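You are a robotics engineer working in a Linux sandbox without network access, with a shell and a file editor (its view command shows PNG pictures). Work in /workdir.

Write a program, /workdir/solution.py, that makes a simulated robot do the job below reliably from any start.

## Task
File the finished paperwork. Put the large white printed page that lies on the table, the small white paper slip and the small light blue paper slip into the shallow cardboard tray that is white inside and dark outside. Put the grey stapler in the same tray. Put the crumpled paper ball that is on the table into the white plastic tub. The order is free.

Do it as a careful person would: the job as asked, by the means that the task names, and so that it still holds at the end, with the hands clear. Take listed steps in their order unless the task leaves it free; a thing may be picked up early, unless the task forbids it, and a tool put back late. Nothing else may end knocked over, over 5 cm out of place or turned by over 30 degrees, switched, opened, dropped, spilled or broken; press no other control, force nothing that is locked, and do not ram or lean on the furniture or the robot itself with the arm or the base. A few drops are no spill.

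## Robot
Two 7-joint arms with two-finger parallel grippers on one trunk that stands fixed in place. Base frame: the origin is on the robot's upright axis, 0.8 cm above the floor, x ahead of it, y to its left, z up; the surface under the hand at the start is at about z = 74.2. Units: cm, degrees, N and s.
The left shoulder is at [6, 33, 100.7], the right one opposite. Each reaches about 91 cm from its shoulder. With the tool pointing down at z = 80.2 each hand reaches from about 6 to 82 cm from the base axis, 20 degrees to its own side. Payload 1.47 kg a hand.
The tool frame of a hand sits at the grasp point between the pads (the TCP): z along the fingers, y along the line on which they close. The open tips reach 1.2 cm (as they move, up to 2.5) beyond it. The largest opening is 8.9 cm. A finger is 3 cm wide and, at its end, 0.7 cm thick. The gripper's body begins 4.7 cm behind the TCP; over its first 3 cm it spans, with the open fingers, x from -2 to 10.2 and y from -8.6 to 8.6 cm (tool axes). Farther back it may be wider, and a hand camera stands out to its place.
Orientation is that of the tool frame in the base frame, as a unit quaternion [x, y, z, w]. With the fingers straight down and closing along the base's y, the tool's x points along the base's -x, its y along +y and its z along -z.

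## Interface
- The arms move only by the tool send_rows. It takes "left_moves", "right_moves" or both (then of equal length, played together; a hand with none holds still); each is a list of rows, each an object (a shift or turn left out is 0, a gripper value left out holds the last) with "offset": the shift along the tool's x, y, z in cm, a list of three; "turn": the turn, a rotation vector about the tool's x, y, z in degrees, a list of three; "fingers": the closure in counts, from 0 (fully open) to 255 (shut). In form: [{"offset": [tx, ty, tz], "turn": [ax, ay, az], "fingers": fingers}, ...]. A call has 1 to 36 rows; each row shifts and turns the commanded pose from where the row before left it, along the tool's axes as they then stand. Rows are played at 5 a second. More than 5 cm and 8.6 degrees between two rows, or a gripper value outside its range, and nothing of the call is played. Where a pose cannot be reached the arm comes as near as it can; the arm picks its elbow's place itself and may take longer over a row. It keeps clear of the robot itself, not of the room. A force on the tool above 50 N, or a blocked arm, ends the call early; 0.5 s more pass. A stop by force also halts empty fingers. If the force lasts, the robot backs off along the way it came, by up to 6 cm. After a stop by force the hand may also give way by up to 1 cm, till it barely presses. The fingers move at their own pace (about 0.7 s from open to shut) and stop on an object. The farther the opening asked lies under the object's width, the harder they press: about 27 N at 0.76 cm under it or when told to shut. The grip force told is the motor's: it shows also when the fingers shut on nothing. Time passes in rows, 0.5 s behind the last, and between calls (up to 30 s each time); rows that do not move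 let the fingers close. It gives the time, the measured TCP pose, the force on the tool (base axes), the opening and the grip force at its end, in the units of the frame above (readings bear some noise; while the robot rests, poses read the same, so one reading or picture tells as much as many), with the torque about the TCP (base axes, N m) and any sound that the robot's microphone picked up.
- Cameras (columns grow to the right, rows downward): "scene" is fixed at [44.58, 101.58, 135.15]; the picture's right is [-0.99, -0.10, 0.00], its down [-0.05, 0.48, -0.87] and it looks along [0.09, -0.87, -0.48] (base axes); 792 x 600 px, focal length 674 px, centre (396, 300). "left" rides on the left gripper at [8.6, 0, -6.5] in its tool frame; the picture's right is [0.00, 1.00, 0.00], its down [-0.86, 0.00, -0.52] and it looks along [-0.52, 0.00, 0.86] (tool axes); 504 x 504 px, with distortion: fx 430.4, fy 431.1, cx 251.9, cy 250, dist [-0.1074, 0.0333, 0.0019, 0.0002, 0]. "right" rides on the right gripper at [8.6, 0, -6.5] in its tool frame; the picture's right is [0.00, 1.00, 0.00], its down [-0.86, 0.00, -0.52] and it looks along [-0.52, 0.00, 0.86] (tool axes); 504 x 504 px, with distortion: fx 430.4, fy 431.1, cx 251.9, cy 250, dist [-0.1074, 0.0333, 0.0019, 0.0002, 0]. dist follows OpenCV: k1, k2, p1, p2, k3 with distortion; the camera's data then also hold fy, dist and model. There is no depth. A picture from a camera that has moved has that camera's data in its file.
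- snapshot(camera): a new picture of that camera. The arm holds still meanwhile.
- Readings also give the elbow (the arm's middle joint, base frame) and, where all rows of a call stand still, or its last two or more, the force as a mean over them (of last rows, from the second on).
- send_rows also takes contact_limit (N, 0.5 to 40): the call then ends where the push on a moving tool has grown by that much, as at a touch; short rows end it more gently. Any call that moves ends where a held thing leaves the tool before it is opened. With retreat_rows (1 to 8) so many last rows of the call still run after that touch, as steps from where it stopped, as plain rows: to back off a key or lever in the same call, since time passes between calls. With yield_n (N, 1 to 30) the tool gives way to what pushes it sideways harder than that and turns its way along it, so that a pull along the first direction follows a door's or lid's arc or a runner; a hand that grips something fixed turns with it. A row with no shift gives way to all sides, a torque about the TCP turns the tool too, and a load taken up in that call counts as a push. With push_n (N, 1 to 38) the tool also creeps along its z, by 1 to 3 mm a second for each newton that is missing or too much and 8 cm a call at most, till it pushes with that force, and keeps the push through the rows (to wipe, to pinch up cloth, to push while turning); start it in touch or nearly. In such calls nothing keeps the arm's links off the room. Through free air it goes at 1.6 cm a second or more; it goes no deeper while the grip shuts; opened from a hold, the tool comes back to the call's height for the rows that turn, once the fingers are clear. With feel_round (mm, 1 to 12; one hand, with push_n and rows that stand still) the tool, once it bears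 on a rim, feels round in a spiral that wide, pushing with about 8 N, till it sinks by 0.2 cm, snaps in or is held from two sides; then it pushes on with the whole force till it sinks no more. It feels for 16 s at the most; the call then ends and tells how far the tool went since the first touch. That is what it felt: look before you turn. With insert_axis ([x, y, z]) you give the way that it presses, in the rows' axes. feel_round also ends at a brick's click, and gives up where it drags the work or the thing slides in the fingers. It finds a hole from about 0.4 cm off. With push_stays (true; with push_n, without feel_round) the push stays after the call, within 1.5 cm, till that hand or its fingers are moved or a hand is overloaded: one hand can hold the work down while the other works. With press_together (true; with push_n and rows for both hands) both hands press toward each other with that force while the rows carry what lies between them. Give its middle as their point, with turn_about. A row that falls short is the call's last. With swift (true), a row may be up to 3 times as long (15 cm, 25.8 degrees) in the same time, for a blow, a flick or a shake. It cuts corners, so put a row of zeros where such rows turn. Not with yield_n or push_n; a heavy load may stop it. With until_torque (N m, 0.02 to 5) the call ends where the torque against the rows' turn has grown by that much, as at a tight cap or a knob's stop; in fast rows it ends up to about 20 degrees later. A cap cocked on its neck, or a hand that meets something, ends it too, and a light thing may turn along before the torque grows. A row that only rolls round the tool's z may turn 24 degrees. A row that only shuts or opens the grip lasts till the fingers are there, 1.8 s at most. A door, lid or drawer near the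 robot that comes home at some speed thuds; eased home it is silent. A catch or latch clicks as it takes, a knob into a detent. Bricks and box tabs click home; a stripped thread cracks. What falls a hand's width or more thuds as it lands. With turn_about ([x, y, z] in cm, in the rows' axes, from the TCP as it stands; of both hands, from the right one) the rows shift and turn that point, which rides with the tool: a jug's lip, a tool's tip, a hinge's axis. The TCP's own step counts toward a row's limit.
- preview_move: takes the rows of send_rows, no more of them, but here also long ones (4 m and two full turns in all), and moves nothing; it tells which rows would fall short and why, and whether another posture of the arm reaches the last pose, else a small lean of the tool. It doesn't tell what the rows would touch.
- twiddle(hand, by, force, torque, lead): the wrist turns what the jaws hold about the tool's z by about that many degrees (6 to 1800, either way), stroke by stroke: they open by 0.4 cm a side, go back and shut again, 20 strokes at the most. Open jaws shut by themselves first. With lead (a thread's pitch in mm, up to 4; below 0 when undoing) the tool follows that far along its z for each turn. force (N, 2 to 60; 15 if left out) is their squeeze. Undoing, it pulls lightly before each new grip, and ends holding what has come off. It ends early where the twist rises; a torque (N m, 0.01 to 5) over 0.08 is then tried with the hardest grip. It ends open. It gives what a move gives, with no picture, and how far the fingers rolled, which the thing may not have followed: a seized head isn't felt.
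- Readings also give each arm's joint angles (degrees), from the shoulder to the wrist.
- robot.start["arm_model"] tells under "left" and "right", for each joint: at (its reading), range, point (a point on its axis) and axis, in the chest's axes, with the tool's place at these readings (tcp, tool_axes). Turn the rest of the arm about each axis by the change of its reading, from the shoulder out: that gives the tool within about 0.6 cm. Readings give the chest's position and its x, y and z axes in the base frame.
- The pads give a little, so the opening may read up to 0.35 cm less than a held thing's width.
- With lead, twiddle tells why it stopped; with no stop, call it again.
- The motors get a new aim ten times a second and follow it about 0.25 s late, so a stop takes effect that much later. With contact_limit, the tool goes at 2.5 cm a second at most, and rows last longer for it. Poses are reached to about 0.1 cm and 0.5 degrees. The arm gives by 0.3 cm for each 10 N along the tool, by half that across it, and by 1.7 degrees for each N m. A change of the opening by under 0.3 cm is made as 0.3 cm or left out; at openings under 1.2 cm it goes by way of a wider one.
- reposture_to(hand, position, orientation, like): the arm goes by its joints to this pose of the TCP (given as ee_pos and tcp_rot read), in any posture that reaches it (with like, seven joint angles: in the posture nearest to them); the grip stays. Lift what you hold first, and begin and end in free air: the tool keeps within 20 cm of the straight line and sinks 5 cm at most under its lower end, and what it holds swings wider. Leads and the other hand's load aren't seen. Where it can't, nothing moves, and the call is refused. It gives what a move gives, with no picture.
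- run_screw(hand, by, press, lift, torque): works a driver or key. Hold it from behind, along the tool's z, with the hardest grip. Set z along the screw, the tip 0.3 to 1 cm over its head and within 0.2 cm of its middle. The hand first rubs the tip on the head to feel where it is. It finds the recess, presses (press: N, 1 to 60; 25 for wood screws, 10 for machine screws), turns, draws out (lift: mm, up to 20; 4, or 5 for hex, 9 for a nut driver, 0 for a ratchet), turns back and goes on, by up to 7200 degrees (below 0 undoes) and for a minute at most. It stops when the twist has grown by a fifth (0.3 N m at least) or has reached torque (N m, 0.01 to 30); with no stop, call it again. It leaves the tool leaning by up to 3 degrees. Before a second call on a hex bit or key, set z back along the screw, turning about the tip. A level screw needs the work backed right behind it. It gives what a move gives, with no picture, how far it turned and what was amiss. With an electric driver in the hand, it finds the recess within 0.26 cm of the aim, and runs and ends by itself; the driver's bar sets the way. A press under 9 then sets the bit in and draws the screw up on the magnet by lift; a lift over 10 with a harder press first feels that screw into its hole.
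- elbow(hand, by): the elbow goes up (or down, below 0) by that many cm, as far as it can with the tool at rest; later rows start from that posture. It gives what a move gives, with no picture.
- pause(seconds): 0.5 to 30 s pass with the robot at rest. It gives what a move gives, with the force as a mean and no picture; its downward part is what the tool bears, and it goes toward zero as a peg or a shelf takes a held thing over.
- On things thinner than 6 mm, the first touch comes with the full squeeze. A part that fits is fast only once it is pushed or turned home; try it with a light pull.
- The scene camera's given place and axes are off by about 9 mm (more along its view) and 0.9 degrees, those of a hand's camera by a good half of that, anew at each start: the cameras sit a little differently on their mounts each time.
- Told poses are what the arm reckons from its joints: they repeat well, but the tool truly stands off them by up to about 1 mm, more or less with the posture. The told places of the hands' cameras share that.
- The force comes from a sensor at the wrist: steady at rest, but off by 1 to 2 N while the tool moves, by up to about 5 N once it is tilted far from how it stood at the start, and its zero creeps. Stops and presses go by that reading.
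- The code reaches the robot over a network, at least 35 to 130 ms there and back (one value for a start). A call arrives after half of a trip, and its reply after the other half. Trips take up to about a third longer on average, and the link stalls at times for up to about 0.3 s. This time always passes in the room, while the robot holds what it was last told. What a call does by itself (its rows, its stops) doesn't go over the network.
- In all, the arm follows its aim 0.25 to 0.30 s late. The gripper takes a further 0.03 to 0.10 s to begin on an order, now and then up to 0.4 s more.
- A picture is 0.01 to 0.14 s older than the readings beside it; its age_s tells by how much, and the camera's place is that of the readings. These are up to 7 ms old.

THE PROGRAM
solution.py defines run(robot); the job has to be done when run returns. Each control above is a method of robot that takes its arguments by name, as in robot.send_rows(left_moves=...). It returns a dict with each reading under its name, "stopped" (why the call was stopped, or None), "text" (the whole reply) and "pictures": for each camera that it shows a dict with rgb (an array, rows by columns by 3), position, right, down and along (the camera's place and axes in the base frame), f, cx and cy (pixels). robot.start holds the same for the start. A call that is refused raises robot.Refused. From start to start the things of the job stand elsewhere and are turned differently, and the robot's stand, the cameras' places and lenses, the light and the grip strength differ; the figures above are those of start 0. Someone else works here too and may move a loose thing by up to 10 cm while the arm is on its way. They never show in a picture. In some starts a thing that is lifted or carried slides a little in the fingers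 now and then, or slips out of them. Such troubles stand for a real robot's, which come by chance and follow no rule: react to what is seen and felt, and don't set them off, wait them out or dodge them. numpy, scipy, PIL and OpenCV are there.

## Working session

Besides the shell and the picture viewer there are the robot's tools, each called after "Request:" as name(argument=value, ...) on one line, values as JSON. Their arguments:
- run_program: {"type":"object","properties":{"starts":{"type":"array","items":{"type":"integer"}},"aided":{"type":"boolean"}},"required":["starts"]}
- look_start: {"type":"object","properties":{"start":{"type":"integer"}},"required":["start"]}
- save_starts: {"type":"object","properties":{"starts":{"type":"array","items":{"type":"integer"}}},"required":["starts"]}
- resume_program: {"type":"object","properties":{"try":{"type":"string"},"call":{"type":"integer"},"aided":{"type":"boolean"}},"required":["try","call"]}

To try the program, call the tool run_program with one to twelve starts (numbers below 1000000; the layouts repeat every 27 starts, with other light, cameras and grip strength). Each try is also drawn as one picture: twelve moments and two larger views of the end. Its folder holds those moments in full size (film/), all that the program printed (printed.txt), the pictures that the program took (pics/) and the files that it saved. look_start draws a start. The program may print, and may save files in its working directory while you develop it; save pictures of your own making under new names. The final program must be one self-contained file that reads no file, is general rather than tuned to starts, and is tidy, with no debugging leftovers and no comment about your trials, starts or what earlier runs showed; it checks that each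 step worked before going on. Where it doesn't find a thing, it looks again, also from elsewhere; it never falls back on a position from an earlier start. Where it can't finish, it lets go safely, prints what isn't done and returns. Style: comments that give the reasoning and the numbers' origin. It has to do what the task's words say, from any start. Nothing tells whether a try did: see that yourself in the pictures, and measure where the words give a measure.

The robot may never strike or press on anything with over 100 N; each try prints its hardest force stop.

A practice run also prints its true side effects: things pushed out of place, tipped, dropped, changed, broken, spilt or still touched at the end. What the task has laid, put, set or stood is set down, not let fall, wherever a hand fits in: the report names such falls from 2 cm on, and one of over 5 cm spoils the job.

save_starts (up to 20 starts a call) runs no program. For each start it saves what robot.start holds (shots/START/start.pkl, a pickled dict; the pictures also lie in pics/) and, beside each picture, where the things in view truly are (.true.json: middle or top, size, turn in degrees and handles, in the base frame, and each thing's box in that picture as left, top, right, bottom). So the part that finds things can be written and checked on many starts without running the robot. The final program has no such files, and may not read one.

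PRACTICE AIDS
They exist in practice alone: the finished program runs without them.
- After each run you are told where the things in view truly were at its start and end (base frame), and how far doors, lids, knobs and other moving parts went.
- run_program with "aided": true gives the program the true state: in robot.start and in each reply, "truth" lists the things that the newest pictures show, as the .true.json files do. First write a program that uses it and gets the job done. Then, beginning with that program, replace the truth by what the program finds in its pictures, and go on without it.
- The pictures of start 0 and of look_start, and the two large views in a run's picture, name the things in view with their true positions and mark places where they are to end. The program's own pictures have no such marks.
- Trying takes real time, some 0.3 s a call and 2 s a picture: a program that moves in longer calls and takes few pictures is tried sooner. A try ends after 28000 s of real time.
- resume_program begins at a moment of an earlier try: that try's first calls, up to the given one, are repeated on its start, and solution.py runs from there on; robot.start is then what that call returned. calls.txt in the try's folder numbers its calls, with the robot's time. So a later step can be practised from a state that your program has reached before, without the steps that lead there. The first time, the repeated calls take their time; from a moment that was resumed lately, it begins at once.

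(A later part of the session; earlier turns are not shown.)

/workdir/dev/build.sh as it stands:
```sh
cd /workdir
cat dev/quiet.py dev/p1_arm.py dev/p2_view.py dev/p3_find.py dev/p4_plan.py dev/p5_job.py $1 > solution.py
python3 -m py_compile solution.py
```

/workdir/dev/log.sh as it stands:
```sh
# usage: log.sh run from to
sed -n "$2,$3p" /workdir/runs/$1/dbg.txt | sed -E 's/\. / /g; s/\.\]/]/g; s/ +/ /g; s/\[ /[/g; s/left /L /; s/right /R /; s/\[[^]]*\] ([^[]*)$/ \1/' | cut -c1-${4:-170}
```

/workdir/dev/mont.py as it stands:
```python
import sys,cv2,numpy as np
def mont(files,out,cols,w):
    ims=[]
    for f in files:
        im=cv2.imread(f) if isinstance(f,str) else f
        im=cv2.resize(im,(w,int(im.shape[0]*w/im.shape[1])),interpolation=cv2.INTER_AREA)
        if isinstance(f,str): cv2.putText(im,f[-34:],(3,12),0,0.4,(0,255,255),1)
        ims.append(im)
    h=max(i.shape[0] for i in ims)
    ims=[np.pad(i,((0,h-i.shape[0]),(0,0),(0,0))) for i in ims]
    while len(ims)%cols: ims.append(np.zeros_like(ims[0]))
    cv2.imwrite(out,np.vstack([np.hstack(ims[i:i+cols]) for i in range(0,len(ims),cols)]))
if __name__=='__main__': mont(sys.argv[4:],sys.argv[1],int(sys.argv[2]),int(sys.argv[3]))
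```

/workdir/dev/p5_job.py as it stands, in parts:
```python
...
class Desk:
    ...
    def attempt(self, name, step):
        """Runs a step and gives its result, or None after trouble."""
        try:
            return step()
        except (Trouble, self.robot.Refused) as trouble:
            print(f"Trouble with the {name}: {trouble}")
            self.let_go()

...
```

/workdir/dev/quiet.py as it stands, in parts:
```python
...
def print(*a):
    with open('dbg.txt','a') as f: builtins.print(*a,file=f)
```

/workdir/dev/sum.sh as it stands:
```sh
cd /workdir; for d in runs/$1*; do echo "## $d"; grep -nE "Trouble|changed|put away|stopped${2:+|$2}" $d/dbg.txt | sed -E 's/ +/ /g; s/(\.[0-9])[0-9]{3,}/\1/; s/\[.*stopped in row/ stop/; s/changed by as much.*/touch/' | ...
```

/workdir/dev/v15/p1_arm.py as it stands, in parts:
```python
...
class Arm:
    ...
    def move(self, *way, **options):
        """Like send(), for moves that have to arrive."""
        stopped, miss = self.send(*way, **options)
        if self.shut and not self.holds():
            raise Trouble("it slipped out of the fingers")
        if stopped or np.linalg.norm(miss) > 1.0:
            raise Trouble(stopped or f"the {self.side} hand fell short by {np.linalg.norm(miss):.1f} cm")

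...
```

Request:
run_program(starts=[213,214,215,216,217,218])

```text
start 213: the program ran to its end; ended at 836 s after 427 calls; force stops 0; side effects: none; picture: runs/016_start213/film.png
truly, at the start (base frame, cm): first printed page middle [34.0, -17.8, 75.5], its own corners [[44.7, 0.1, 75.5], [23.1, -0.1, 75.5], [23.3, -35.6, 75.8], [44.9, -35.5, 75.6]], 100% lying open; cardboard tray top [66.7, -14.2, 75.7], turned -179.0 degrees; loose job slip middle [37.6, 8.3, 75.5], its own corners [[32.3, 4.7, 75.5], [42.8, 4.5, 75.5], [42.9, 11.9, 75.5], [32.4, 12.1, 75.5]], 100% lying open; loose order slip middle [63.5, 14.7, 75.5], its own corners [[59.6, 19.8, 75.5], [60.0, 9.3, 75.5], [67.4, 9.6, 75.5], [67.0, 20.1, 75.5]], 100% lying open; stapler middle [45.3, -43.6, 76.2], turned -89.0 degrees; paper ball middle [58.0, 25.8, 77.5], turned 93.0 degrees; white tub middle [33.5, 39.3, 80.4], turned 166.0 degrees; stapler arm middle [45.2, -43.6, 79.4], turned to -0.0 degrees (shut 0.0, open 5.0); staple carrier middle [45.3, -43.6, 78.2], turned to -0.0 degrees (shut 0.0, open 10.0)
truly, at the end (base frame, cm): first printed page middle [65.3, -14.3, 75.8], its own corners [[54.0, 3.2, 75.6], [75.6, 3.7, 75.7], [76.5, -31.9, 75.9], [54.9, -32.4, 75.9]], 100% lying open; cardboard tray top [66.7, -14.2, 75.7], turned -179.0 degrees; loose job slip middle [61.7, -27.1, 75.9], its own corners [[62.0, -33.5, 75.9], [67.7, -24.6, 75.9], [61.4, -20.6, 75.9], [55.8, -29.5, 75.9]], 100% lying open; loose order slip middle [66.8, -17.6, 75.9], its own corners [[63.0, -12.5, 75.8], [63.2, -22.9, 75.9], [70.6, -22.8, 75.9], [70.4, -12.3, 75.8]], 100% lying open; stapler middle [66.4, -27.1, 76.7], turned -90.0 degrees; paper ball middle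 [33.0, 37.1, 77.8], turned -171.0 degrees; white tub middle [33.5, 39.3, 80.4], turned 166.0 degrees
truly, parts that move: stapler arm turns from 0 (shut) to 5 (open) degrees: -0 at the start, -0 to -0 on the way, -0 at the end; staple carrier turns from 0 (shut) to 10 (open) degrees: -0 at the start, -0 to -0 on the way, -0 at the end; punch lever turns from 0 (shut) to 17 (open) degrees: -0 at the start, -0 to -0 on the way, -0 at the end; ink pad lid turns from 0 (shut) to 178 (open) degrees: 178 at the start, 178 to 178 on the way, 178 at the end; staple magazine slides from 0 (shut) to 60 (open) mm: 0 at the start, 0 to 0 on the way, -0 at the end

start 214: the program ran to its end; ended at 646 s after 308 calls; force stops 0; side effects: stapler tipped; waste was dropped, not set down; paper ball was let fall 12 cm into its place; picture: runs/016_start214/film.png
truly, at the start (base frame, cm): first printed page middle [36.3, -28.1, 75.2], its own corners [[48.4, -11.2, 75.2], [26.8, -9.6, 75.2], [24.2, -45.1, 75.6], [45.7, -46.7, 75.4]], 100% lying open; cardboard tray top [69.2, -27.1, 75.5], turned 176.0 degrees; loose job slip middle [41.9, -2.4, 75.3], its own corners [[36.3, -5.6, 75.2], [46.7, -6.6, 75.2], [47.4, 0.7, 75.2], [37.0, 1.8, 75.2]], 100% lying open; loose order slip middle [68.2, 2.0, 75.2], its own corners [[64.7, 7.4, 75.2], [64.3, -3.1, 75.2], [71.6, -3.4, 75.2], [72.1, 7.0, 75.2]], 100% lying open; stapler middle [45.5, -54.8, 76.0], turned -94.0 degrees; paper ball middle [67.4, 16.0, 77.2], turned 3.0 degrees; white tub middle [39.7, 18.5, 80.2], turned -77.0 degrees
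truly, at the end (base frame, cm): first printed page middle [69.0, -27.1, 75.5], its own corners [[81.0, -10.0, 75.4], [59.4, -8.6, 75.4], [57.1, -44.1, 76.0], [78.6, -45.5, 75.8]], 100% lying open; cardboard tray top [69.2, -27.1, 75.5], turned 177.0 degrees; loose job slip middle [69.7, -18.5, 75.5], its own corners [[73.0, -24.0, 75.6], [73.8, -13.5, 75.5], [66.4, -13.0, 75.5], [65.6, -23.5, 75.6]], 100% lying open; loose order slip middle [69.0, -30.3, 75.6], its own corners [[65.7, -24.8, 75.6], [64.9, -35.3, 75.6], [72.3, -35.8, 75.6], [73.1, -25.3, 75.6]], 100% lying open; stapler middle [67.5, -40.1, 77.2], turned 109.0 degrees; paper ball middle [41.9, 12.5, 77.6], turned -135.0 degrees; white tub middle [39.7, 18.5, 80.2], turned -77.0 degrees
truly, parts that move: stapler arm turns from 0 (shut) to 5 (open) degrees: -0 at the start, -0 to 2.2 on the way, -0 at the end; staple carrier turns from 0 (shut) to 10 (open) degrees: -0 at the start, -0 to 9.1 on the way, -0 at the end; staple magazine slides from 0 (shut) to 60 (open) mm: 0 at the start, 0 to 0 on the way, -0 at the end; punch lever turns from 0 (shut) to 17 (open) degrees: -0 at the start, -0 to -0 on the way, -0 at the end; ink pad lid turns from 0 (shut) to 178 (open) degrees: 178 at the start, 178 to 178 on the way, 178 at the end

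start 215: the program ran to its end; ended at 1047 s after 548 calls; force stops 0; side effects: slip on the floor; stapler was dropped, not set down; stapler was let fall 7 cm into its place; picture: runs/016_start215/film.png
truly, at the start (base frame, cm): first printed page middle [32.8, -23.5, 75.2], its own corners [[43.7, -5.8, 75.2], [22.1, -5.6, 75.2], [21.8, -41.2, 75.5], [43.4, -41.4, 75.3]], 100% lying open; cardboard tray top [65.5, -20.4, 75.4], turned -180.0 degrees; loose job slip middle [36.7, 2.5, 75.2], its own corners [[31.3, -1.1, 75.2], [41.8, -1.4, 75.2], [42.1, 6.0, 75.2], [31.6, 6.3, 75.2]], 100% lying open; loose order slip middle [62.7, 8.5, 75.2], its own corners [[58.9, 13.7, 75.2], [59.1, 3.2, 75.2], [66.5, 3.4, 75.2], [66.3, 13.9, 75.2]], 100% lying open; stapler middle [43.6, -49.5, 75.9], turned -90.0 degrees; paper ball middle [44.1, -0.4, 77.2], turned -21.0 degrees; white tub middle [42.0, 24.5, 80.1], turned -176.0 degrees
truly, at the end (base frame, cm): first printed page middle [12.2, -70.7, 47.0], its own corners [[4.8, -82.6, 45.2], [3.3, -61.0, 45.0], [4.7, -59.2, 45.3], [4.0, -80.8, 45.2]], 50% lying open; cardboard tray top [66.0, -19.8, 75.4], turned 179.0 degrees; loose job slip middle [65.8, -10.8, 75.4], its own corners [[69.6, -16.0, 75.5], [69.5, -5.5, 75.4], [62.1, -5.6, 75.4], [62.2, -16.1, 75.5]], 100% lying open; stapler middle [54.0, -43.6, 75.9], turned -89.0 degrees; paper ball middle [42.0, 27.1, 77.5], turned -63.0 degrees; white tub middle [42.0, 24.5, 80.1], turned -176.0 degrees
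truly, parts that move: stapler arm turns from 0 (shut) to 5 (open) degrees: -0 at the start, -0 to -0 on the way, -0 at the end; staple carrier turns from 0 (shut) to 10 (open) degrees: -0 at the start, -0 to -0 on the way, -0 at the end; staple magazine slides from 0 (shut) to 60 (open) mm: 0 at the start, 0 to 0 on the way, -0 at the end; punch lever turns from 0 (shut) to 17 (open) degrees: -0 at the start, -0 to -0 on the way, -0 at the end; punch pins slides from 0 (shut) to 9 (open) mm: -0 at the start, -0 to -0 on the way, -0 at the end; ink pad lid turns from 0 (shut) to 178 (open) degrees: 178 at the start, 178 to 178 on the way, 178 at the end

start 216: the program ran to its end; ended at 830 s after 416 calls; force stops 0; side effects: stapler was dropped, not set down; stapler was let fall 7 cm into its place; picture: runs/016_start216/film.png
truly, at the start (base frame, cm): first printed page middle [37.8, -21.3, 75.7], its own corners [[50.7, -5.0, 75.7], [29.3, -2.3, 75.7], [24.8, -37.6, 76.0], [46.2, -40.4, 75.8]], 100% lying open; cardboard tray top [70.6, -22.1, 76.0], turned 173.0 degrees; loose job slip middle [44.7, 4.0, 75.7], its own corners [[39.0, 1.2, 75.7], [49.3, -0.4, 75.7], [50.4, 6.9, 75.7], [40.1, 8.5, 75.7]], 100% lying open; loose order slip middle [71.2, 7.0, 75.7], its own corners [[68.0, 12.6, 75.7], [67.0, 2.2, 75.7], [74.4, 1.4, 75.7], [75.4, 11.9, 75.7]], 100% lying open; stapler middle [45.5, -48.4, 76.5], turned -97.0 degrees; paper ball middle [53.3, 4.0, 77.7], turned 18.0 degrees; white tub middle [44.2, 32.1, 80.7], turned -164.0 degrees
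truly, at the end (base frame, cm): first printed page middle [52.7, -49.5, 77.0], its own corners [[37.1, -35.7, 76.5], [56.6, -30.6, 84.0], [68.7, -62.8, 75.7], [48.1, -69.5, 75.7]], 99% lying open; cardboard tray top [70.6, -22.1, 76.1], turned 174.0 degrees; loose job slip middle [71.6, -13.2, 76.1], its own corners [[74.6, -18.9, 76.2], [76.0, -8.5, 76.2], [68.7, -7.5, 76.0], [67.3, -17.9, 76.0]], 100% lying open; loose order slip middle [70.2, -24.3, 76.1], its own corners [[73.3, -29.9, 76.2], [74.5, -19.5, 76.2], [67.2, -18.6, 76.0], [65.9, -29.1, 76.0]], 100% lying open; stapler middle [64.7, -38.6, 76.8], turned -99.0 degrees; paper ball middle [43.5, 34.3, 78.0], turned -114.0 degrees; white tub middle [44.2, 32.1, 80.7], turned -164.0 degrees
truly, parts that move: stapler arm turns from 0 (shut) to 5 (open) degrees: -0 at the start, -0 to -0 on the way, -0 at the end; staple carrier turns from 0 (shut) to 10 (open) degrees: -0 at the start, -0 to -0 on the way, -0 at the end; staple magazine slides from 0 (shut) to 60 (open) mm: 0 at the start, 0 to 0 on the way, 0 at the end; punch lever turns from 0 (shut) to 17 (open) degrees: -0 at the start, -0 to -0 on the way, -0 at the end; ink pad lid turns from 0 (shut) to 178 (open) degrees: 178 at the start, 178 to 178 on the way, 178 at the end

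start 217: the program ran to its end; ended at 1028 s after 546 calls; force stops 0; side effects: slip on the floor; stapler was dropped, not set down; stapler was let fall 8 cm into its place; picture: runs/016_start217/film.png
truly, at the start (base frame, cm): first printed page middle [34.1, -26.4, 74.1], its own corners [[46.0, -9.3, 74.1], [24.5, -7.9, 74.1], [22.2, -43.4, 74.4], [43.7, -44.8, 74.2]], 100% lying open; cardboard tray top [67.0, -25.1, 74.4], turned 177.0 degrees; loose job slip middle [39.5, -0.6, 74.1], its own corners [[33.9, -3.8, 74.1], [44.4, -4.8, 74.1], [45.0, 2.6, 74.1], [34.6, 3.5, 74.1]], 100% lying open; loose order slip middle [65.8, 4.0, 74.1], its own corners [[62.3, 9.4, 74.1], [61.9, -1.1, 74.1], [69.3, -1.4, 74.1], [69.6, 9.1, 74.1]], 100% lying open; stapler middle [43.5, -52.9, 74.9], turned -93.0 degrees; paper ball middle [55.8, 9.4, 76.1], turned -52.0 degrees; white tub middle [37.6, 17.0, 79.1], turned -9.0 degrees; stapler arm middle [43.4, -52.9, 78.0], turned to -0.0 degrees (shut 0.0, open 5.0); staple carrier middle [43.5, -52.9, 76.9], turned to -0.0 degrees (shut 0.0, open 10.0); cardboard tray middle [67.3, -24.3, 76.5], turned 177.0 degrees
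truly, at the end (base frame, cm): first printed page middle [11.2, -77.5, 44.1], its own corners [[-3.8, -63.0, 44.1], [-8.5, -84.1, 44.1], [26.2, -91.9, 44.4], [31.0, -70.9, 44.2]], 100% lying open; cardboard tray top [67.0, -25.0, 74.5], turned 177.0 degrees; loose job slip middle [67.7, -30.6, 74.5], its own corners [[71.4, -35.9, 74.6], [71.4, -25.4, 74.6], [64.0, -25.3, 74.4], [64.0, -35.8, 74.4]], 100% lying open; stapler middle [63.2, -40.8, 75.2], turned -92.0 degrees; paper ball middle [36.9, 17.5, 76.6], turned -82.0 degrees; white tub middle [37.6, 17.0, 79.1], turned -9.0 degrees
truly, parts that move: stapler arm turns from 0 (shut) to 5 (open) degrees: -0 at the start, -0 to -0 on the way, -0 at the end; staple carrier turns from 0 (shut) to 10 (open) degrees: -0 at the start, -0 to -0 on the way, -0 at the end; punch lever turns from 0 (shut) to 17 (open) degrees: -0 at the start, -0 to -0 on the way, -0 at the end; ink pad lid turns from 0 (shut) to 178 (open) degrees: 178 at the start, 178 to 178 on the way, 178 at the end; staple magazine slides from 0 (shut) to 60 (open) mm: -0 at the start, -0 to -0 on the way, 0 at the end

start 218: the program ran to its end; ended at 711 s after 356 calls; force stops 0; side effects: stapler was dropped, not set down; stapler was let fall 8 cm into its place; picture: runs/016_start218/film.png
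truly, at the start (base frame, cm): first printed page middle [34.2, -32.3, 75.2], its own corners [[46.7, -15.6, 75.2], [25.2, -13.5, 75.2], [21.8, -48.9, 75.5], [43.3, -51.0, 75.3]], 100% lying open; cardboard tray top [67.1, -31.9, 75.4], turned 175.0 degrees; loose job slip middle [40.4, -6.7, 75.2], its own corners [[34.7, -9.7, 75.2], [45.1, -11.0, 75.2], [46.0, -3.6, 75.2], [35.6, -2.4, 75.2]], 100% lying open; loose order slip middle [66.8, -2.8, 75.2], its own corners [[63.4, 2.6, 75.2], [62.7, -7.8, 75.2], [70.1, -8.3, 75.2], [70.8, 2.2, 75.2]], 100% lying open; stapler middle [42.9, -59.1, 75.9], turned -95.0 degrees; paper ball middle [71.2, 7.8, 77.2], turned 56.0 degrees; white tub middle [39.4, 21.4, 80.1], turned -5.0 degrees; cardboard tray middle [67.5, -31.1, 77.6], turned 175.0 degrees; stapler arm middle [42.7, -59.0, 79.1], turned to -0.0 degrees (shut 0.0, open 5.0); staple carrier middle [42.8, -59.0, 77.9], turned to -0.0 degrees (shut 0.0, open 10.0)
truly, at the end (base frame, cm): first printed page middle [67.0, -31.7, 75.5], its own corners [[79.4, -14.9, 75.3], [57.8, -13.0, 75.3], [54.7, -48.4, 76.0], [76.2, -50.3, 75.8]], 100% lying open; cardboard tray top [67.5, -31.4, 75.4], turned 175.0 degrees; loose job slip middle [68.2, -23.0, 75.5], its own corners [[71.4, -28.5, 75.5], [72.3, -18.1, 75.4], [64.9, -17.4, 75.4], [64.1, -27.9, 75.5]], 100% lying open; loose order slip middle [67.0, -35.0, 75.6], its own corners [[70.2, -40.5, 75.6], [71.2, -30.1, 75.5], [63.8, -29.4, 75.5], [62.9, -39.8, 75.6]], 100% lying open; stapler middle [54.0, -54.1, 75.9], turned -91.0 degrees; paper ball middle [39.6, 22.0, 77.6], turned -48.0 degrees; white tub middle [39.4, 21.4, 80.1], turned -5.0 degrees
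truly, parts that move: stapler arm turns from 0 (shut) to 5 (open) degrees: -0 at the start, -0 to -0 on the way, -0 at the end; staple carrier turns from 0 (shut) to 10 (open) degrees: -0 at the start, -0 to -0 on the way, -0 at the end; punch lever turns from 0 (shut) to 17 (open) degrees: -0 at the start, -0 to -0 on the way, -0 at the end; ink pad lid turns from 0 (shut) to 178 (open) degrees: 178 at the start, 178 to 178 on the way, 178 at the end; staple magazine slides from 0 (shut) to 60 (open) mm: -0 at the start, -0 to -0 on the way, -0 at the end
```

```bash
cd /workdir && sh dev/build.sh; sh dev/sum.sh 016 | sed 's/Trouble with the //g; s/Trouble //g; s/it slipped out of the fingers/slipped/g'; python3 dev/mont.py /tmp/m.png 3 560 runs/016_start21{3,4,5,6,7,8}/film/11*
```

```text
## runs/016_start213
36:DROP ('ball', 5) 0.57 [57.7 25.5 85.8] 0.0|37:ball: slipped|43: changed 0.0|55: left 104.3  stop 33 (left hand): the force on the tool touch|60: changed 22.2|89:DROP ('page', 4) 0.98 [ 58.1 -16.7 103.6] 0.0|90:page: slipped|115: changed 5.76|130:page: the page was not found|136: changed 1.152|149:page: the page was not found|155: changed 1.6|192:DROP ('slip', 4) 0.78 [ 63. -28.6 91.3] 0.0|193:slip: slipped|218: changed 13.32|270:DROP ('slip', 3) 0.18 [ 31.6 -57.1 91. ] 0.0|271:slip: slipped|278: changed 4.3|321: changed 9.3|334:DROP ('stapler', 2) 0.08 [ 46.5 -42.8 85.8] 0.0|335:stapler: slipped|341: changed 0.0|358: changed 15.9|373:page: the page was not found|379: changed 0.0|395:page: the page was not found|401: changed 0.4|415:page: the page was not found|422: changed 0.4|424:Not put away: page|
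## runs/016_start214
37:DROP ('ball', 5) 0.74 [46.8 16.5 91.8] 0.0|38:ball: slipped|66: changed 23.8|93:DROP ('page', 4) 0.72 [ 31. -57.6 93.8] 0.0|94:page: slipped|101: changed 0.0|137: changed 199.8|173:DROP ('slip', 3) 0.83 [ 21.3 -57. 87.9] 0.0|174:slip: slipped|181: changed 0.5|213: changed 19.008|260:DROP ('slip', 2) 0.7 [ 20.9 -57. 86.6] 0.0|261:slip: slipped|268: changed 0.5|301: changed 24.3|314:DROP ('stapler', 1) 0.63 [ 59.1 -47.4 85.9] 0.0|315:stapler: slipped|321: changed 1.3|343: changed 36.3|345:All is put away.|
## runs/016_start215
36:DROP ('ball', 5) 0.81 [44.2 -0.3 88.4] 0.0|37:ball: slipped|43: changed 0.072|61: changed 19.2|89:DROP ('page', 4) 0.05 [ 34.2 -56.3 102.6] 0.0|90:page: slipped|97: changed 0.0|117:page: the page was not found|123: changed 0.216|137:page: the page was not found|143: changed 0.1|182:DROP ('slip', 4) 0.89 [ 19.7 -57. 87.8] 0.0|183:slip: slipped|190: changed 0.0|214: changed 5.3|266:DROP ('slip', 3) 0.4 [ 39.7 -55.3 90.6] 0.0|267:slip: slipped|274: changed 0.0|301:slip: the slip did not follow the fingers|306: changed 0.6|332:slip: the slip was not found|339: changed 0.0|351:DROP ('stapler', 3) 0.5 [ 53.4 -43.8 85.6] 0.0|352:stapler: slipped|358: changed 0.0|365: right 688.4  stop 8 (right hand): the force on the tool touch|366:stapler: stopped in row 8 (right hand): the force on the tool touch|371: changed 0.1|378: right 702.5  stop 8 (right hand): the force on the tool touch|379:stapler: stopped in row 8 (right hand): the force on the tool touch|384: changed 0.072|400:page: the page was not found|407: changed 0.0|423:page: the page was not found|429: changed 0.0|443:page: the page was not found|450: changed 0.1|466:slip: the slip was not found|472: changed 0.0|486:slip: the slip was not found|493: changed 0.0|509:slip: the slip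 was not found|515: changed 0.0|522: right 1006.1  stop 9 (right hand): the force on the tool touch|523:stapler: stopped in row 9 (right hand): the force on the tool touch|528: changed 0.072|535: right 1021.9  stop 10 (right hand): the force on the tool touch|536:stapler: stopped in row 10 (right hand): the force on the tool touch|541: changed 0.0|548: right 1037.1  stop 11 (right hand): the force on the tool touch|549:stapler: stopped in row 11 (right hand): the force on the tool touch|554: changed 0.1|556:Not put away: page, slip, stapler|
## runs/016_start216
35:DROP ('ball', 5) 0.13 [53.3 6.4 92. ] 0.0|36:ball: slipped|42: changed 0.0|54: left 100.9  stop 33 (left hand): the force on the tool touch|59: changed 21.9|90:DROP ('page', 4) 0.08 [ 35. -57.9 103.2] 0.0|91:page: slipped|98: changed 0.0|107:page: there is no free way to the table's edge|112: changed 0.0|119:page: there is no free way to the table's edge|125: changed 0.0|134:slip: there is no free way to the table's edge|139: changed 0.0|148:slip: there is no free way to the table's edge|153: changed 0.0|163:slip: there is no free way to the table's edge|168: changed 0.0|177:slip: there is no free way to the table's edge|182: changed 0.0|191:slip: there is no free way to the table's edge|196: changed 0.0|206:slip: there is no free way to the table's edge|211: changed 0.0|229:DROP ('stapler', 4) 0.92 [ 64.4 -38. 86.4] 0.0|230:stapler: slipped|257: changed 19.3|273:page: the page was not found|279: changed 8.7|292:page: the page was not found|299: changed 6.9|312:page: the page was not found|318: changed 8.7|352:DROP ('slip', 3) 0.81 [ 20.3 -57. 88.3] 0.0|353:slip: slipped|360: changed 0.0|391: changed 5.7|437:DROP ('slip', 2) 0.84 [ 20.3 -57.2 88.3] 0.0|438:slip: slipped|445: changed 0.1|475: changed 17.7|477:Not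 put away: page|
## runs/016_start217
34:DROP ('ball', 5) 0.88 [55.9 9.2 86.9] 0.0|35:ball: slipped|41: changed 0.0|60: changed 21.9|87:DROP ('page', 4) 1.0 [ 31.8 -57.7 100.2] 0.0|88:page: slipped|95: changed 0.0|117:page: the page was not found|124: changed 0.0|140:page: the page was not found|146: changed 0.0|185:DROP ('slip', 4) 0.92 [ 63. -32.4 90. ] 0.0|186:slip: slipped|212:slip: it found no way there; nothing moved|213: left 422.9  stop 5 (left hand): the arm was blocked (hand on the other arm); the commanded pose is now th|268:slip: the slip did not follow the fingers|273: changed 9.9|285:DROP ('stapler', 3) 0.91 [ 62.1 -41.4 84.8] 0.0|286:stapler: slipped|308:stapler: it found no way there; nothing moved|309: left 598.1  stop 6 (left hand): the arm was blocked (hand on the other arm); the commanded pose is now th|325:page: the page was not found|330: changed 15.2|344:page: the page was not found|350: changed 14.76|364:page: the page was not found|370: changed 15.8|384:slip: the slip was not found|390: changed 0.0|404:slip: the slip was not found|410: changed 0.072|426:slip: the slip was not found|432: changed 0.0|448:stapler: the stapler was not found|454: changed 0.4|470:stapler: the stapler was not found|476: changed 0.3|492:stapler: the stapler was not found|498: changed 0.1|500:Not put away: page, slip, stapler|
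## runs/016_start218
35:DROP ('ball', 5) 0.06 [68.9 8.6 91.4] 0.0|36:ball: slipped|42: changed 0.0|91: changed 25.776|118:DROP ('page', 4) 0.81 [ 30.1 -58. 96. ] 0.0|119:page: slipped|126: changed 0.0|160: changed 194.0|196:DROP ('slip', 3) 0.35 [ 16.7 -56.8 81.2] 0.15|197:slip: left the tool|207: changed 0.0|240: changed 19.584|276:DROP ('slip', 2) 0.53 [ 17.7 -56.8 83.8] 0.15|277:slip: left the tool|287: changed 0.3|320: changed 23.1|332:DROP ('stapler', 1) 0.47 [ 53. -54.4 85.7] 0.0|333:stapler: slipped|340: changed 0.4|347: right 640.5  stop 9 (right hand): the force on the tool touch|348:stapler: stopped in row 9 (right hand): the force on the tool touch|353: changed 0.3|360: right 655.0  stop 8 (right hand): the force on the tool touch|361:stapler: stopped in row 8 (right hand): the force on the tool touch|366: changed 0.6|373: right 671.7  stop 9 (right hand): the force on the tool touch|374:stapler: stopped in row 9 (right hand): the force on the tool touch|379: changed 0.3|386: right 686.0  stop 9 (right hand): the force on the tool touch|387:stapler: stopped in row 9 (right hand): the force on the tool touch|392: changed 0.0|399: right 700.9  stop 10 (right hand): the force on the tool touch|400:stapler: stopped in row 10 (right hand): the force on the tool touch|405: changed 0.288|407:Not put away: stapler|
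```

View /tmp/m.png

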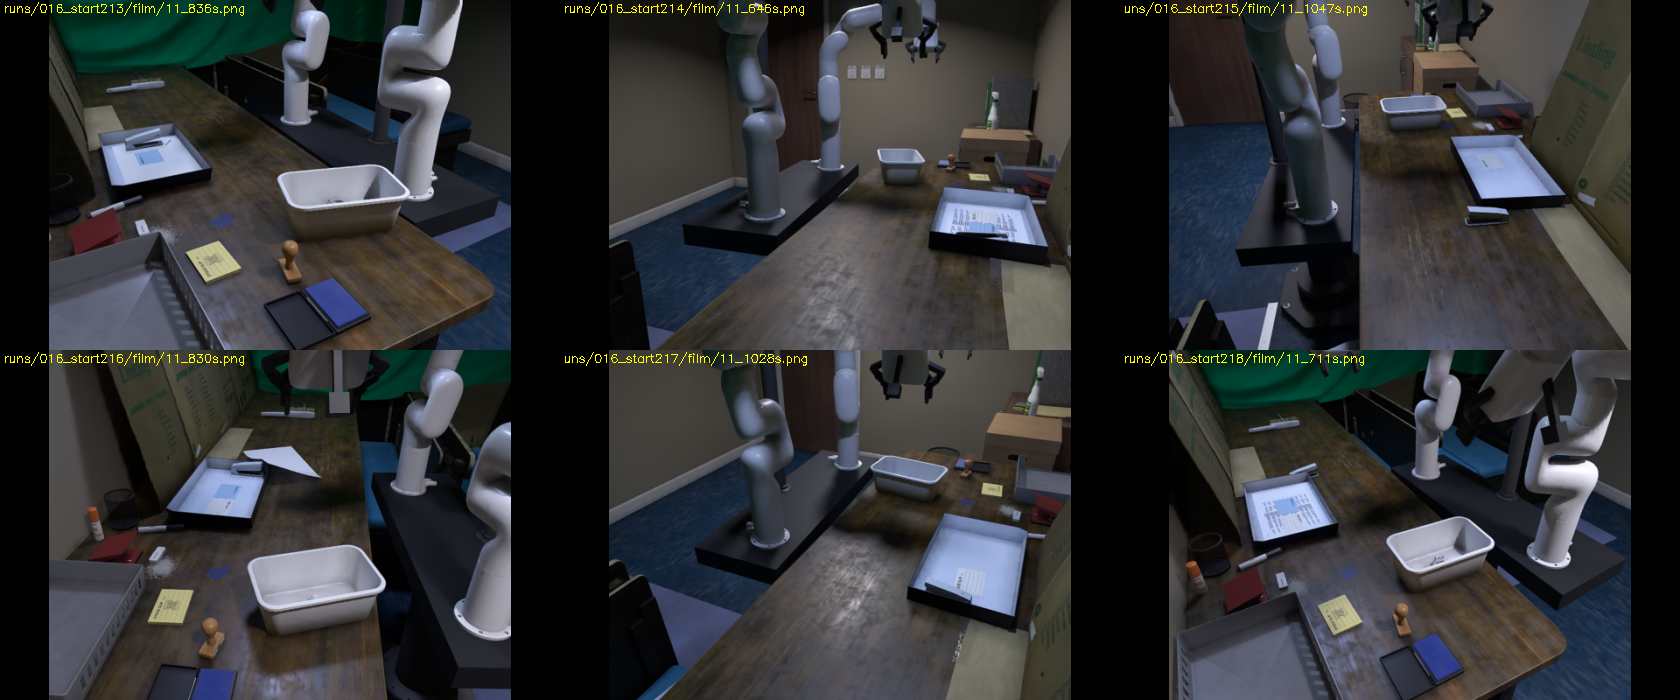

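```bash
cd /workdir && sh dev/log.sh 016_start218 341 349 150; echo; sh dev/log.sh 016_start215 275 301 230; echo;  sh dev/log.sh 016_start217 186 216 150; echo;  sh dev/log.sh 016_start217 244 268 230
```

```text
===== stapler
 R 634.8 [48.27 -52.26 95.73] [-25 23 -10] 8.87 [-0.1 0.1 0.1] [-32 -15 8 144 4 26 -3]  
 seen stapler 53.8 -54.17 -1.7 0.98
 R 636.4 [53.51 -54.16 91.17] [-1 15 -1] 8.87 [-0.8 0 0.3] [-29 5 4 125 9 37 -31]  
 seen stapler 53.44 -54.11 -1.2 0.74
 R 638.1 [53.14 -54.09 84.8 ] [-2 15 -1] 6.48 [-0.4 0.4 -0.2] [-29 11 4 130 11 26 -33]  
 R 640.5 [53.18 -54.09 81.86] [-2 15 -0] 6.48 [-1.4 -0.2 1.8] [-30 15 5 130 13 21 -35]  stopped in row 9 (right hand): the force on the tool changed b
Trouble with the stapler: stopped in row 9 (R hand): the force on the tool changed by as much as was asked; the commanded pose now lies on the row's l
 R 642.1 [51.83 -54.05 86.59] [-2 15 -1] 6.48 [-0.4 0.4 -0.1] [-30 7 4 132 12 28 -34]  

===== slip
 R 540.0 [35.22 -52.55 95.92] [-34 21 -14] 8.89 [-0.4 0 -0.1] [-20 -43 -15 162 -18 35 13]  
 seen slip 43.25 -56.9 68.3 0.77
 R 541.2 [38.73 -47.27 95.65] [-23 23 -10] 8.89 [-0.2 0 0.5] [-12 -40 -13 162 -16 34 11]  
 seen stapler 43.5 -49.33 0.3 0.96
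 way R -70 0 [[43.3, -56.9, 0.0, 0.4], [37.7, -59.9, -3.0, 3.4], [31.7, -57.9, -43.0, 3.7], [26.0, -57.0, -68.0, 7.2]]  0.4
 way R -10 0 [[43.3, -56.9, 0.0, 0.4], [37.7, -59.9, 7.0, 2.8], [31.7, -58.9, -38.0, 3.8], [26.0, -57.0, -68.0, 6.7]]  0.4
 way R 50 0 [[43.3, -56.9, 0.0, 0.4], [37.7, -60.9, -38.0, 3.5], [31.7, -59.3, -63.0, 4.0], [26.0, -57.3, -68.0, 7.6]]  0.4
 R 544.5 [43.35 -56.95 90.62] [-70 0 -0] 8.89 [-0.1 0.5 0.1] [-16 -1 -16 129 0 52 37]  
 seen slip 43.24 -56.91 68.4 0.66
 R 546.4 [43.09 -56.77 80.49] [-70 -0 0] 2.95 [-0.2 0.4 0.1] [-17 11 -16 134 5 36 33]  
 R 548.0 [43.34 -56.97 78.18] [-70 -0 0] 2.95 [-0.2 0.3 0.2] [-18 14 -15 134 7 32 32]  
 R 549.7 [43.4 -56.98 77.75] [-70 0 0] 2.95 [-1.6 0.9 6.3] [-18 15 -15 134 8 32 32]  
 sink 0.1404335352697501
 R 555.5 [25.74 -57.07 77.73] [-138 -0 -0] 2.95 [1.1 -0.3 4.2] [-24 -6 -29 161 -8 25 92]  
 R 557.8 [25.59 -56.97 90.98] [-138 -0 0] 2.95 [-0.2 0.2 0 ] [-28 -30 -22 153 -13 56 98]  
 R 561.2 [22.59 -53.13 95.68] [-51 16 -20] 8.89 [-0.1 0.3 -0.4] [-22 -79 -27 173 -38 63 29]  
 R 562.8 [22.4 -53.06 95.66] [-51 16 -19] 8.89 [0 0.2 0.1] [-51 -73 0 175 1 53 -0]  
 seen slip 11.67 -52.08 -0.2 0.47
 R 565.6 [20.78 -58.76 119.74] [19 24 8] 8.89 [0 0 -0.3] [-19 -44 -34 112 0 96 -66]  
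 R 567.6 [20.81 -58.84 119.77] [19 23 8] 8.89 [0.2 0.2 0.2] [-79 -30 -2 110 24 104 -95]  
 seen slip 13.97 -63.54 90.2 0.43
 R 572.7 [28.37 -52.53 119.66] [-121 -13 -22] 8.89 [-0.3 0.4 0.5] [-117 -65 38 110 23 102 40]  
 R 575.4 [28.42 -52.51 119.77] [-120 -13 -22] 8.89 [-0.3 0.1 0.1] [-19 -30 -0 110 -25 104 96]  
 seen slip 8.82 -52.69 89.1 0.42
 seen slip 13.98 -68.18 90.8 0.4
Trouble with the slip: the slip did not follow the fingers

Trouble with the slip: it slipped out of the fingers
 R 366.9 [63.03 -32.42 90.04] [-19 16 44] 2.0 [-0.1 0.2 -0.5] [-45 26 36 109 42 52 -22]  
 R 368.7 [61.95 -35.87 93.4 ] [-19 16 44] 2.0 [-0.1 0.2 -0.1] [-49 22 34 108 42 59 -22]  
 R 369.7 [61.96 -35.84 93.42] [-19 16 44] 2.0 [-0.1 0.1 -0.4] [-49 22 34 108 42 59 -22]  
 R 371.9 [62.09 -24.36 116.54] [-4 25 -2] 8.88 [0.8 -1.8 -0.7] [-30 -0 41 93 -7 63 16]  
 R 373.6 [62 -23.99 116.64] [-3 25 -2] 8.88 [-0.2 -0.2 -0.3] [-30 -0 41 93 -7 63 16]  
 seen tray 67.29 -24.34 86.6 0.84
 R 376.4 [65.21 -29.21 118.6 ] [67 10 23] 8.88 [-0.1 0 -0.2] [-34 25 44 60 5 89 -61]  
 R 378.1 [65.23 -29.23 118.61] [67 10 23] 8.88 [0 -0.6 -0.2] [-6 22 1 58 24 93 -70]  
 seen tray 67.32 -24.21 86.6 0.87
 R 380.9 [62.01 -23.97 118.63] [-3 25 -1] 8.88 [0.2 0.3 -0.3] [11 0 0 90 -7 66 16]  
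 seen tray 67.33 -24.32 86.5 0.81
 R 384.7 [43.68 -23.65 117.86] [100 -5 30] 8.88 [-0.1 -0.1 -0.5] [13 -13 -15 100 27 98 -99]  
 R 388.2 [42.28 -23.81 102.03] [10 0 -0] 8.88 [-0.1 -0.1 0.4] [2 -20 11 128 4 72 1]  
 R 390.4 [61.05 -12.81 118.85] [5 31 2] 8.88 [0 -0.1 -0.4] [4 0 20 92 -11 59 22]  
 R 392.9 [59.15 -31.1 118.73] [-5 31 -3] 8.88 [0.4 0.1 0 ] [-5 -12 8 105 -3 56 9]  
 R 396.8 [39.99 -48.84 116.57] [-90 0 -25] 8.88 [0.3 -0.4 -0.1] [-25 -25 12 113 -20 85 76]  
 R 399.0 [45.07 -24.79 120.69] [-90 0 27] 8.88 [-0.2 0.3 -0.1] [-15 -13 8 95 29 100 87]  
 L 401.6 [37.11 26.53 117.69] [60 16 27] 8.88 [0.1 0.3 -0.1] [-5 -37 25 119 -15 88 76]  
 L 403.2 [37.1 26.42 117.79] [60 15 27] 8.88 [0 0.1 0.2] [35 -31 1 116 -31 97 92]  
 L 406.3 [50.25 13.06 104.67] [-20 5 -2] 8.88 [0.4 0.6 0.9] [46 -3 -21 109 -2 69 6]  
 L 409.2 [47.98 12.42 113.74] [-90 0 -31] 8.88 [0.3 0.2 0.8] [52 -12 -36 107 23 75 -78]  
 L 410.8 [48.03 12.45 113.8 ] [-90 0 -31] 8.88 [0.3 -0.3 0.7] [12 -10 -1 106 31 78 -83]  
 L 413.7 [55.89 20.35 113.93] [-15 30 -8] 8.88 [0.5 0.4 0.8] [0 -16 12 117 6 48 -5]  
survey slip [65.7 3.9] 88 1.00; tub [37.6 16.9] 171 0.91; stapler [43.4 -53 ] -3 0.94; tray  86 0.75;
 L 420.7 [49.89 -21.37 112.1 ] [-3 43 -6] 8.88 [15.9 29.6 2.1] [37 27 34 73 -56 66 77]  
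Trouble with the slip: it found no way there; nothing moved
 L 422.9 [47.08 -20.93 114.21] [-3 44 -5] 8.88 [-0.2 0.4 0.4] [39 24 34 74 -55 70 78]  stopped in row 5 (left hand): the arm was blocked (hand on the 
 L 423.9 [47.36 -20.65 114.23] [-2 44 -3] 8.88 [0.4 1.2 1.2] [40 25 33 73 -56 71 78]  
===== slip
 L 426.6 [61.06 6.26 94.56] [-26 22 -11] 8.88 [0.2 0.8 0.4] [-7 16 35 113 -18 30 12]  

 R 488.9 [24.81 -56.99 76.64] [-164 0 0] 2.97 [0 0.9 3.1] [-19 -5 -35 162 -7 22 117]  
 R 489.7 [24.81 -57.37 76.66] [-164 0 0] 3.0 [0.6 1.2 5.1] [-19 -4 -35 162 -6 22 116]  
 R 491.9 [24.74 -57.29 89.85] [-164 0 0] 2.97 [-0.1 -0.2 -0.3] [-26 -30 -26 154 -16 55 125]  
 seen slip 24.82 -57.4 176.5 0.82
 way R -3 0 [[24.8, -57.4, 0.0, 2.4], [20.2, -57.1, 0.4, 5.9]]  2.4
 R 497.4 [26.46 -57.44 89.58] [-3 -0 0] 8.83 [0.3 0 -0.1] [9 -42 -55 150 -39 64 -15]  
 R 499.3 [26.3 -57.49 89.5 ] [-3 0 0] 8.83 [0.4 -0.2 0 ] [-48 -24 -2 153 -1 51 -47]  
 seen slip 24.78 -57.41 176.4 0.83
 R 500.8 [26.29 -57.52 79.46] [-3 0 0] 2.97 [0.5 -0.3 -0.5] [-47 -8 -3 160 -1 29 -46]  
 R 502.4 [26.28 -57.48 76.98] [-3 0 0] 2.97 [0.4 0.1 -0.1] [-47 -3 -4 160 -0 23 -47]  
 R 504.0 [26.33 -57.54 76.65] [-3 0 0] 2.97 [-1.1 0.7 5.5] [-47 -2 -4 160 -0 22 -47]  
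 sink 0.13391192646487582
 R 505.8 [21.68 -57.22 76.66] [-3 0 -0] 2.97 [1 -0.4 4.3] [-50 -7 -8 166 -2 21 -52]  
 R 508.0 [21.62 -57.07 89.87] [-3 -0 -0] 2.97 [0.1 -0.1 -0.1] [-50 -33 -7 158 -4 54 -50]  
 R 509.9 [15.81 -59.8 94.49] [31 22 13] 8.88 [-0.1 0 -0.4] [-45 -36 -38 148 3 68 -108]  
 R 511.5 [15.76 -59.78 94.52] [31 22 13] 8.88 [-0.4 -0.1 -0.4] [-85 -28 -2 147 22 73 -126]  
 seen slip 11.76 -66.48 86.1 0.41
 R 513.6 [15 -58.07 118.68] [10 24 4] 8.88 [-0.1 -0.2 -0.9] [-89 -36 -3 115 23 105 -96]  
 seen slip 8.78 -65.48 167.7 0.64
 seen slip 10.4 -71.25 83.1 0.42
 R 518.6 [23.46 -53.09 118.64] [-130 -16 -19] 8.88 [-0.2 -0.4 -0.3] [-131 -75 34 115 27 107 31]  
 R 521.4 [23.54 -53.12 118.57] [-129 -16 -19] 8.88 [-0.2 0.2 -0.2] [-26 -36 1 115 -25 106 98]  
 seen slip 9.15 -65.67 167.6 0.61
 seen slip 10.82 -71.4 82.4 0.41
Trouble with the slip: the slip did not follow the fingers
```

```bash
cd /workdir && sh dev/log.sh 016_start217 216 244 250; cat > dev/pick.py <<'EOF'
# pictures of a run taken between two robot times
import sys,glob
d='/workdir/runs/'+sys.argv[1]
t=[float(l.split()[1]) for l in open(d+'/calls.txt') if 'snapshot' in l]
f=[x for x in sorted(glob.glob(d+'/pics/*.png')) if '/000_' not in x]
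print(*[x for x,s in zip(f,t) if float(sys.argv[2])<=s<=float(sys.argv[3])])
EOF
python3 dev/mont.py /tmp/m.png 4 420 $(python3 dev/pick.py 016_start217 490 512) $(python3 dev/pick.py 016_start215 541 563)
```

```text
 L 426.6 [61.06 6.26 94.56] [-26 22 -11] 8.88 [0.2 0.8 0.4] [-7 16 35 113 -18 30 12]  
 L 428.1 [61.1 6.14 94.54] [-26 22 -11] 8.88 [0.2 -0.1 0.8] [25 14 1 113 -0 29 0]  
 seen slip 65.79 3.93 87.9 1.0
 L 432.5 [45.96 39.19 121.64] [96 3 -29] 8.88 [0.5 -0.2 0.6] [-2 -5 -22 85 27 108 78]  
 R 435.5 [38.63 -52.46 95.35] [-26 21 -10] 8.88 [-0.1 -0.4 -0.4] [-23 -33 -9 158 -5 31 -2]  
 R 436.4 [38.87 -50.58 94.54] [-28 22 -12] 8.88 [-0.1 -0.5 -0.2] [-28 -34 -0 161 -0 28 0]  
 seen stapler 43.27 -52.81 177.2 0.97
 way L -73 0 [[65.8, 3.9, 0.0, 1.8], [59.6, 4.9, 0.0, 2.0]]  1.7
 R 439.7 [45.1 -24.81 120.57] [-90 0 27] 8.88 [0.2 0 -0.1] [-20 -13 12 95 30 100 87]  
 L 445.1 [65.88 3.87 89.68] [-73 0 -0] 8.88 [0.4 -0.3 0.5] [24 44 4 66 -3 71 -46]  
 seen slip 65.73 3.88 87.9 0.99
 L 447.0 [65.57 3.86 79.36] [-73 -0 -0] 2.97 [0 -0.2 0.5] [23 50 4 73 -4 58 -45]  
 L 448.6 [65.79 3.91 77.05] [-73 -0 -0] 2.97 [0 -0.2 0.6] [23 52 4 73 -4 56 -45]  
 L 450.2 [65.82 3.88 76.64] [-73 0 0] 2.97 [-0.3 0.6 5 ] [23 52 4 73 -4 55 -45]  
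 sink 0.1239119264648707
 L 452.8 [55.58 4.45 76.63] [-73 0 -0] 2.97 [0.8 -0.1 3.1] [25 35 5 104 -4 42 -40]  
 L 455.0 [55.57 4.46 89.83] [-73 -0 -0] 2.97 [0.1 0.1 -0.2] [24 23 7 98 -3 59 -41]  
 seen slip 55.44 4.47 88.0 1.0
 way R -73 0 [[55.4, 4.5, 0.0, 1.8], [49.2, -0.6, -6.1, 2.0], [42.9, -6.3, -16.1, 6.3], [36.6, -11.9, -16.1, 12.3], [32.3, -17.7, -16.1, 16.2], [31.0, -23.6, -31.1, 17.0], [30.6, -29.6, -31.1, 13.6], [30.3, -35.6, -31.1, 9.7], [30.0, -41.6, -31.1, 6.
 L 462.2 [46.22 39.15 121.66] [96 3 -29] 8.88 [0.2 -0.4 0.6] [-4 -4 -21 84 27 108 78]  
 R 466.0 [55.44 4.44 89.7 ] [-73 0 0] 8.88 [0 -0.3 -0.3] [17 35 27 84 -17 65 120]  
 R 468.1 [55.37 4.46 89.53] [-73 -0 -0] 8.88 [0.1 -0.1 -0.5] [37 33 0 84 -0 64 110]  
 seen slip 55.43 4.54 88.2 1.0
 R 469.9 [55.55 4.59 79.57] [-73 0 -0] 2.97 [0.1 -0.3 -0.4] [38 40 -0 88 0 51 110]  
 R 471.6 [55.42 4.53 76.91] [-73 0 -0] 2.97 [-0.2 -0.4 -0.3] [38 43 -0 89 0 48 110]  
 R 473.2 [55.49 4.58 76.69] [-73 0 -0] 3.0 [-0.6 -1 4.5] [38 43 -0 89 0 48 110]  
 sink 0.17391192646486786
 R 481.1 [30.63 -27.53 76.65] [-104 -0 0] 2.97 [0.1 1 4.5] [23 -14 -14 173 -8 22 122]  
 R 488.9 [24.81 -56.99 76.64] [-164 0 0] 2.97 [0 0.9 3.1] [-19 -5 -35 162 -7 22 117]  
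```

View /tmp/m.png

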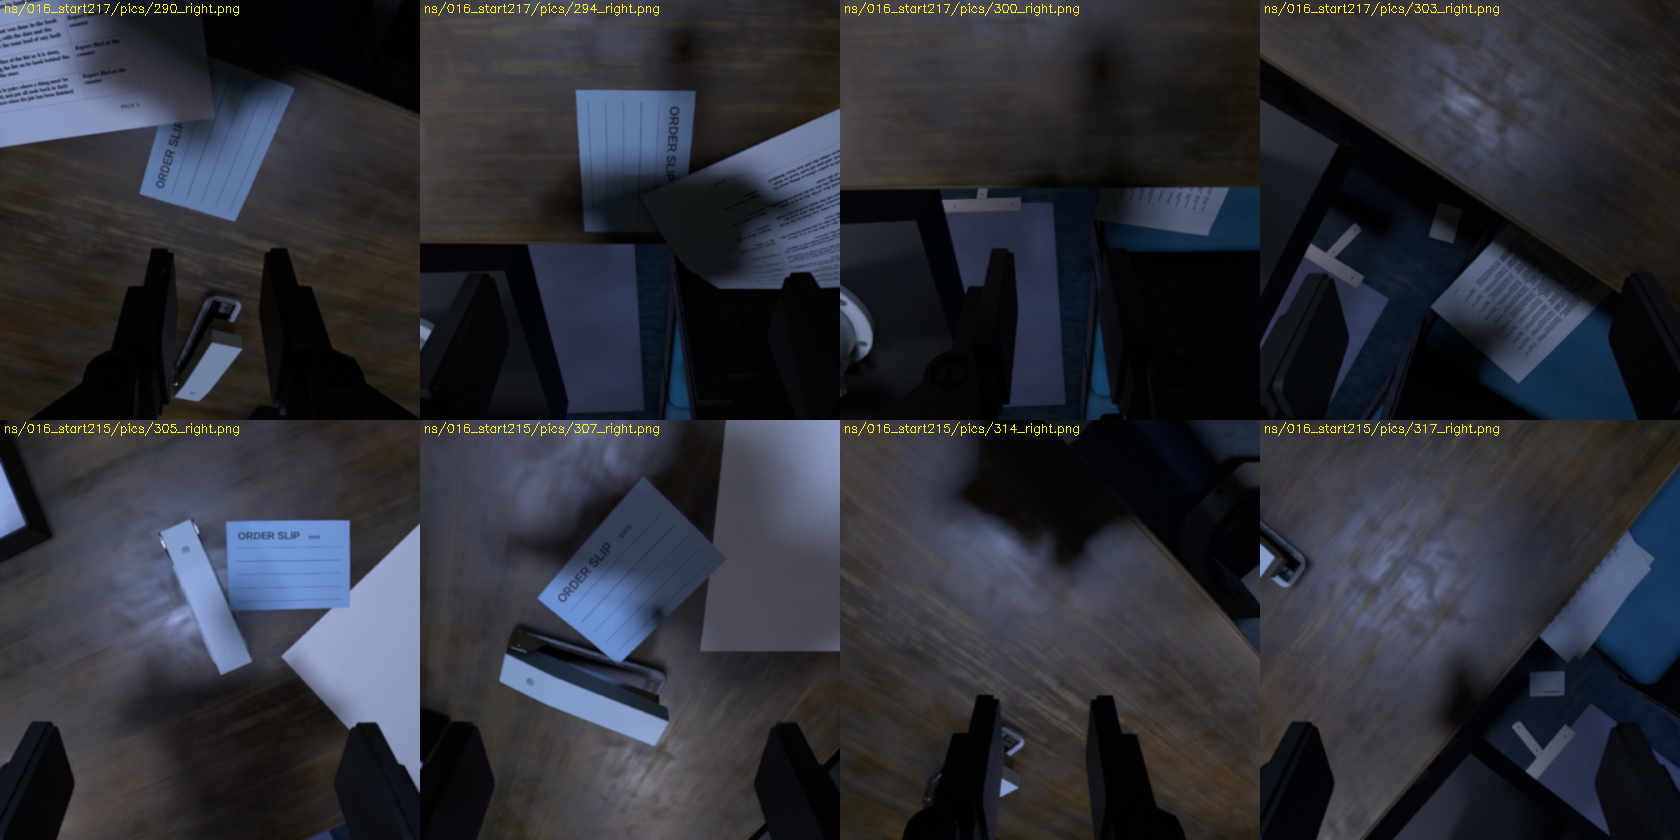

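```bash
cd /workdir && sh dev/log.sh 016_start215 98 117 100 | grep -E 'seen|survey' | head -8;  sh dev/log.sh 016_start217 96 117 100 | grep -E 'seen|survey' | head -8; sh dev/log.sh 016_start216 99 107 200 | grep -E 'seen|survey|way'; f(){ t=$(sed -n "$2p" runs/$1/dbg.txt | awk '{print $2}'); python3 dev/pick.py $1 $t 9999 | cut -d' ' -f1-$3; }; python3 dev/mont.py /tmp/m.png 4 400 $(f 016_start215 99 2) $(f 016_start217 97 2) $(f 016_start216 100 2) $(f 016_start218 342 2)
```

```text
survey tub [42 24.7] 4 1.00; slip [62.7 8.7] 91 1.00; slip [36.7 2.6] 178 1.00; stapler [43.5 -49.4]
survey slip [39.4 -0.7] 175 1.00; slip [65.7 3.9] 88 1.00; stapler [43.4 -52.9] 177 0.96; tub [37.5 
 seen page 34.73 -58.09 100.2 0.79
 seen stapler 45.34 -48.25 172.8 0.54
 way R -6 0 [[34.7, -58.1, 0.0, -4.7], [28.8, -61.7, 0.0, 2.4]]  -4.7
Trouble with the page: there is no free way to the table's edge
```

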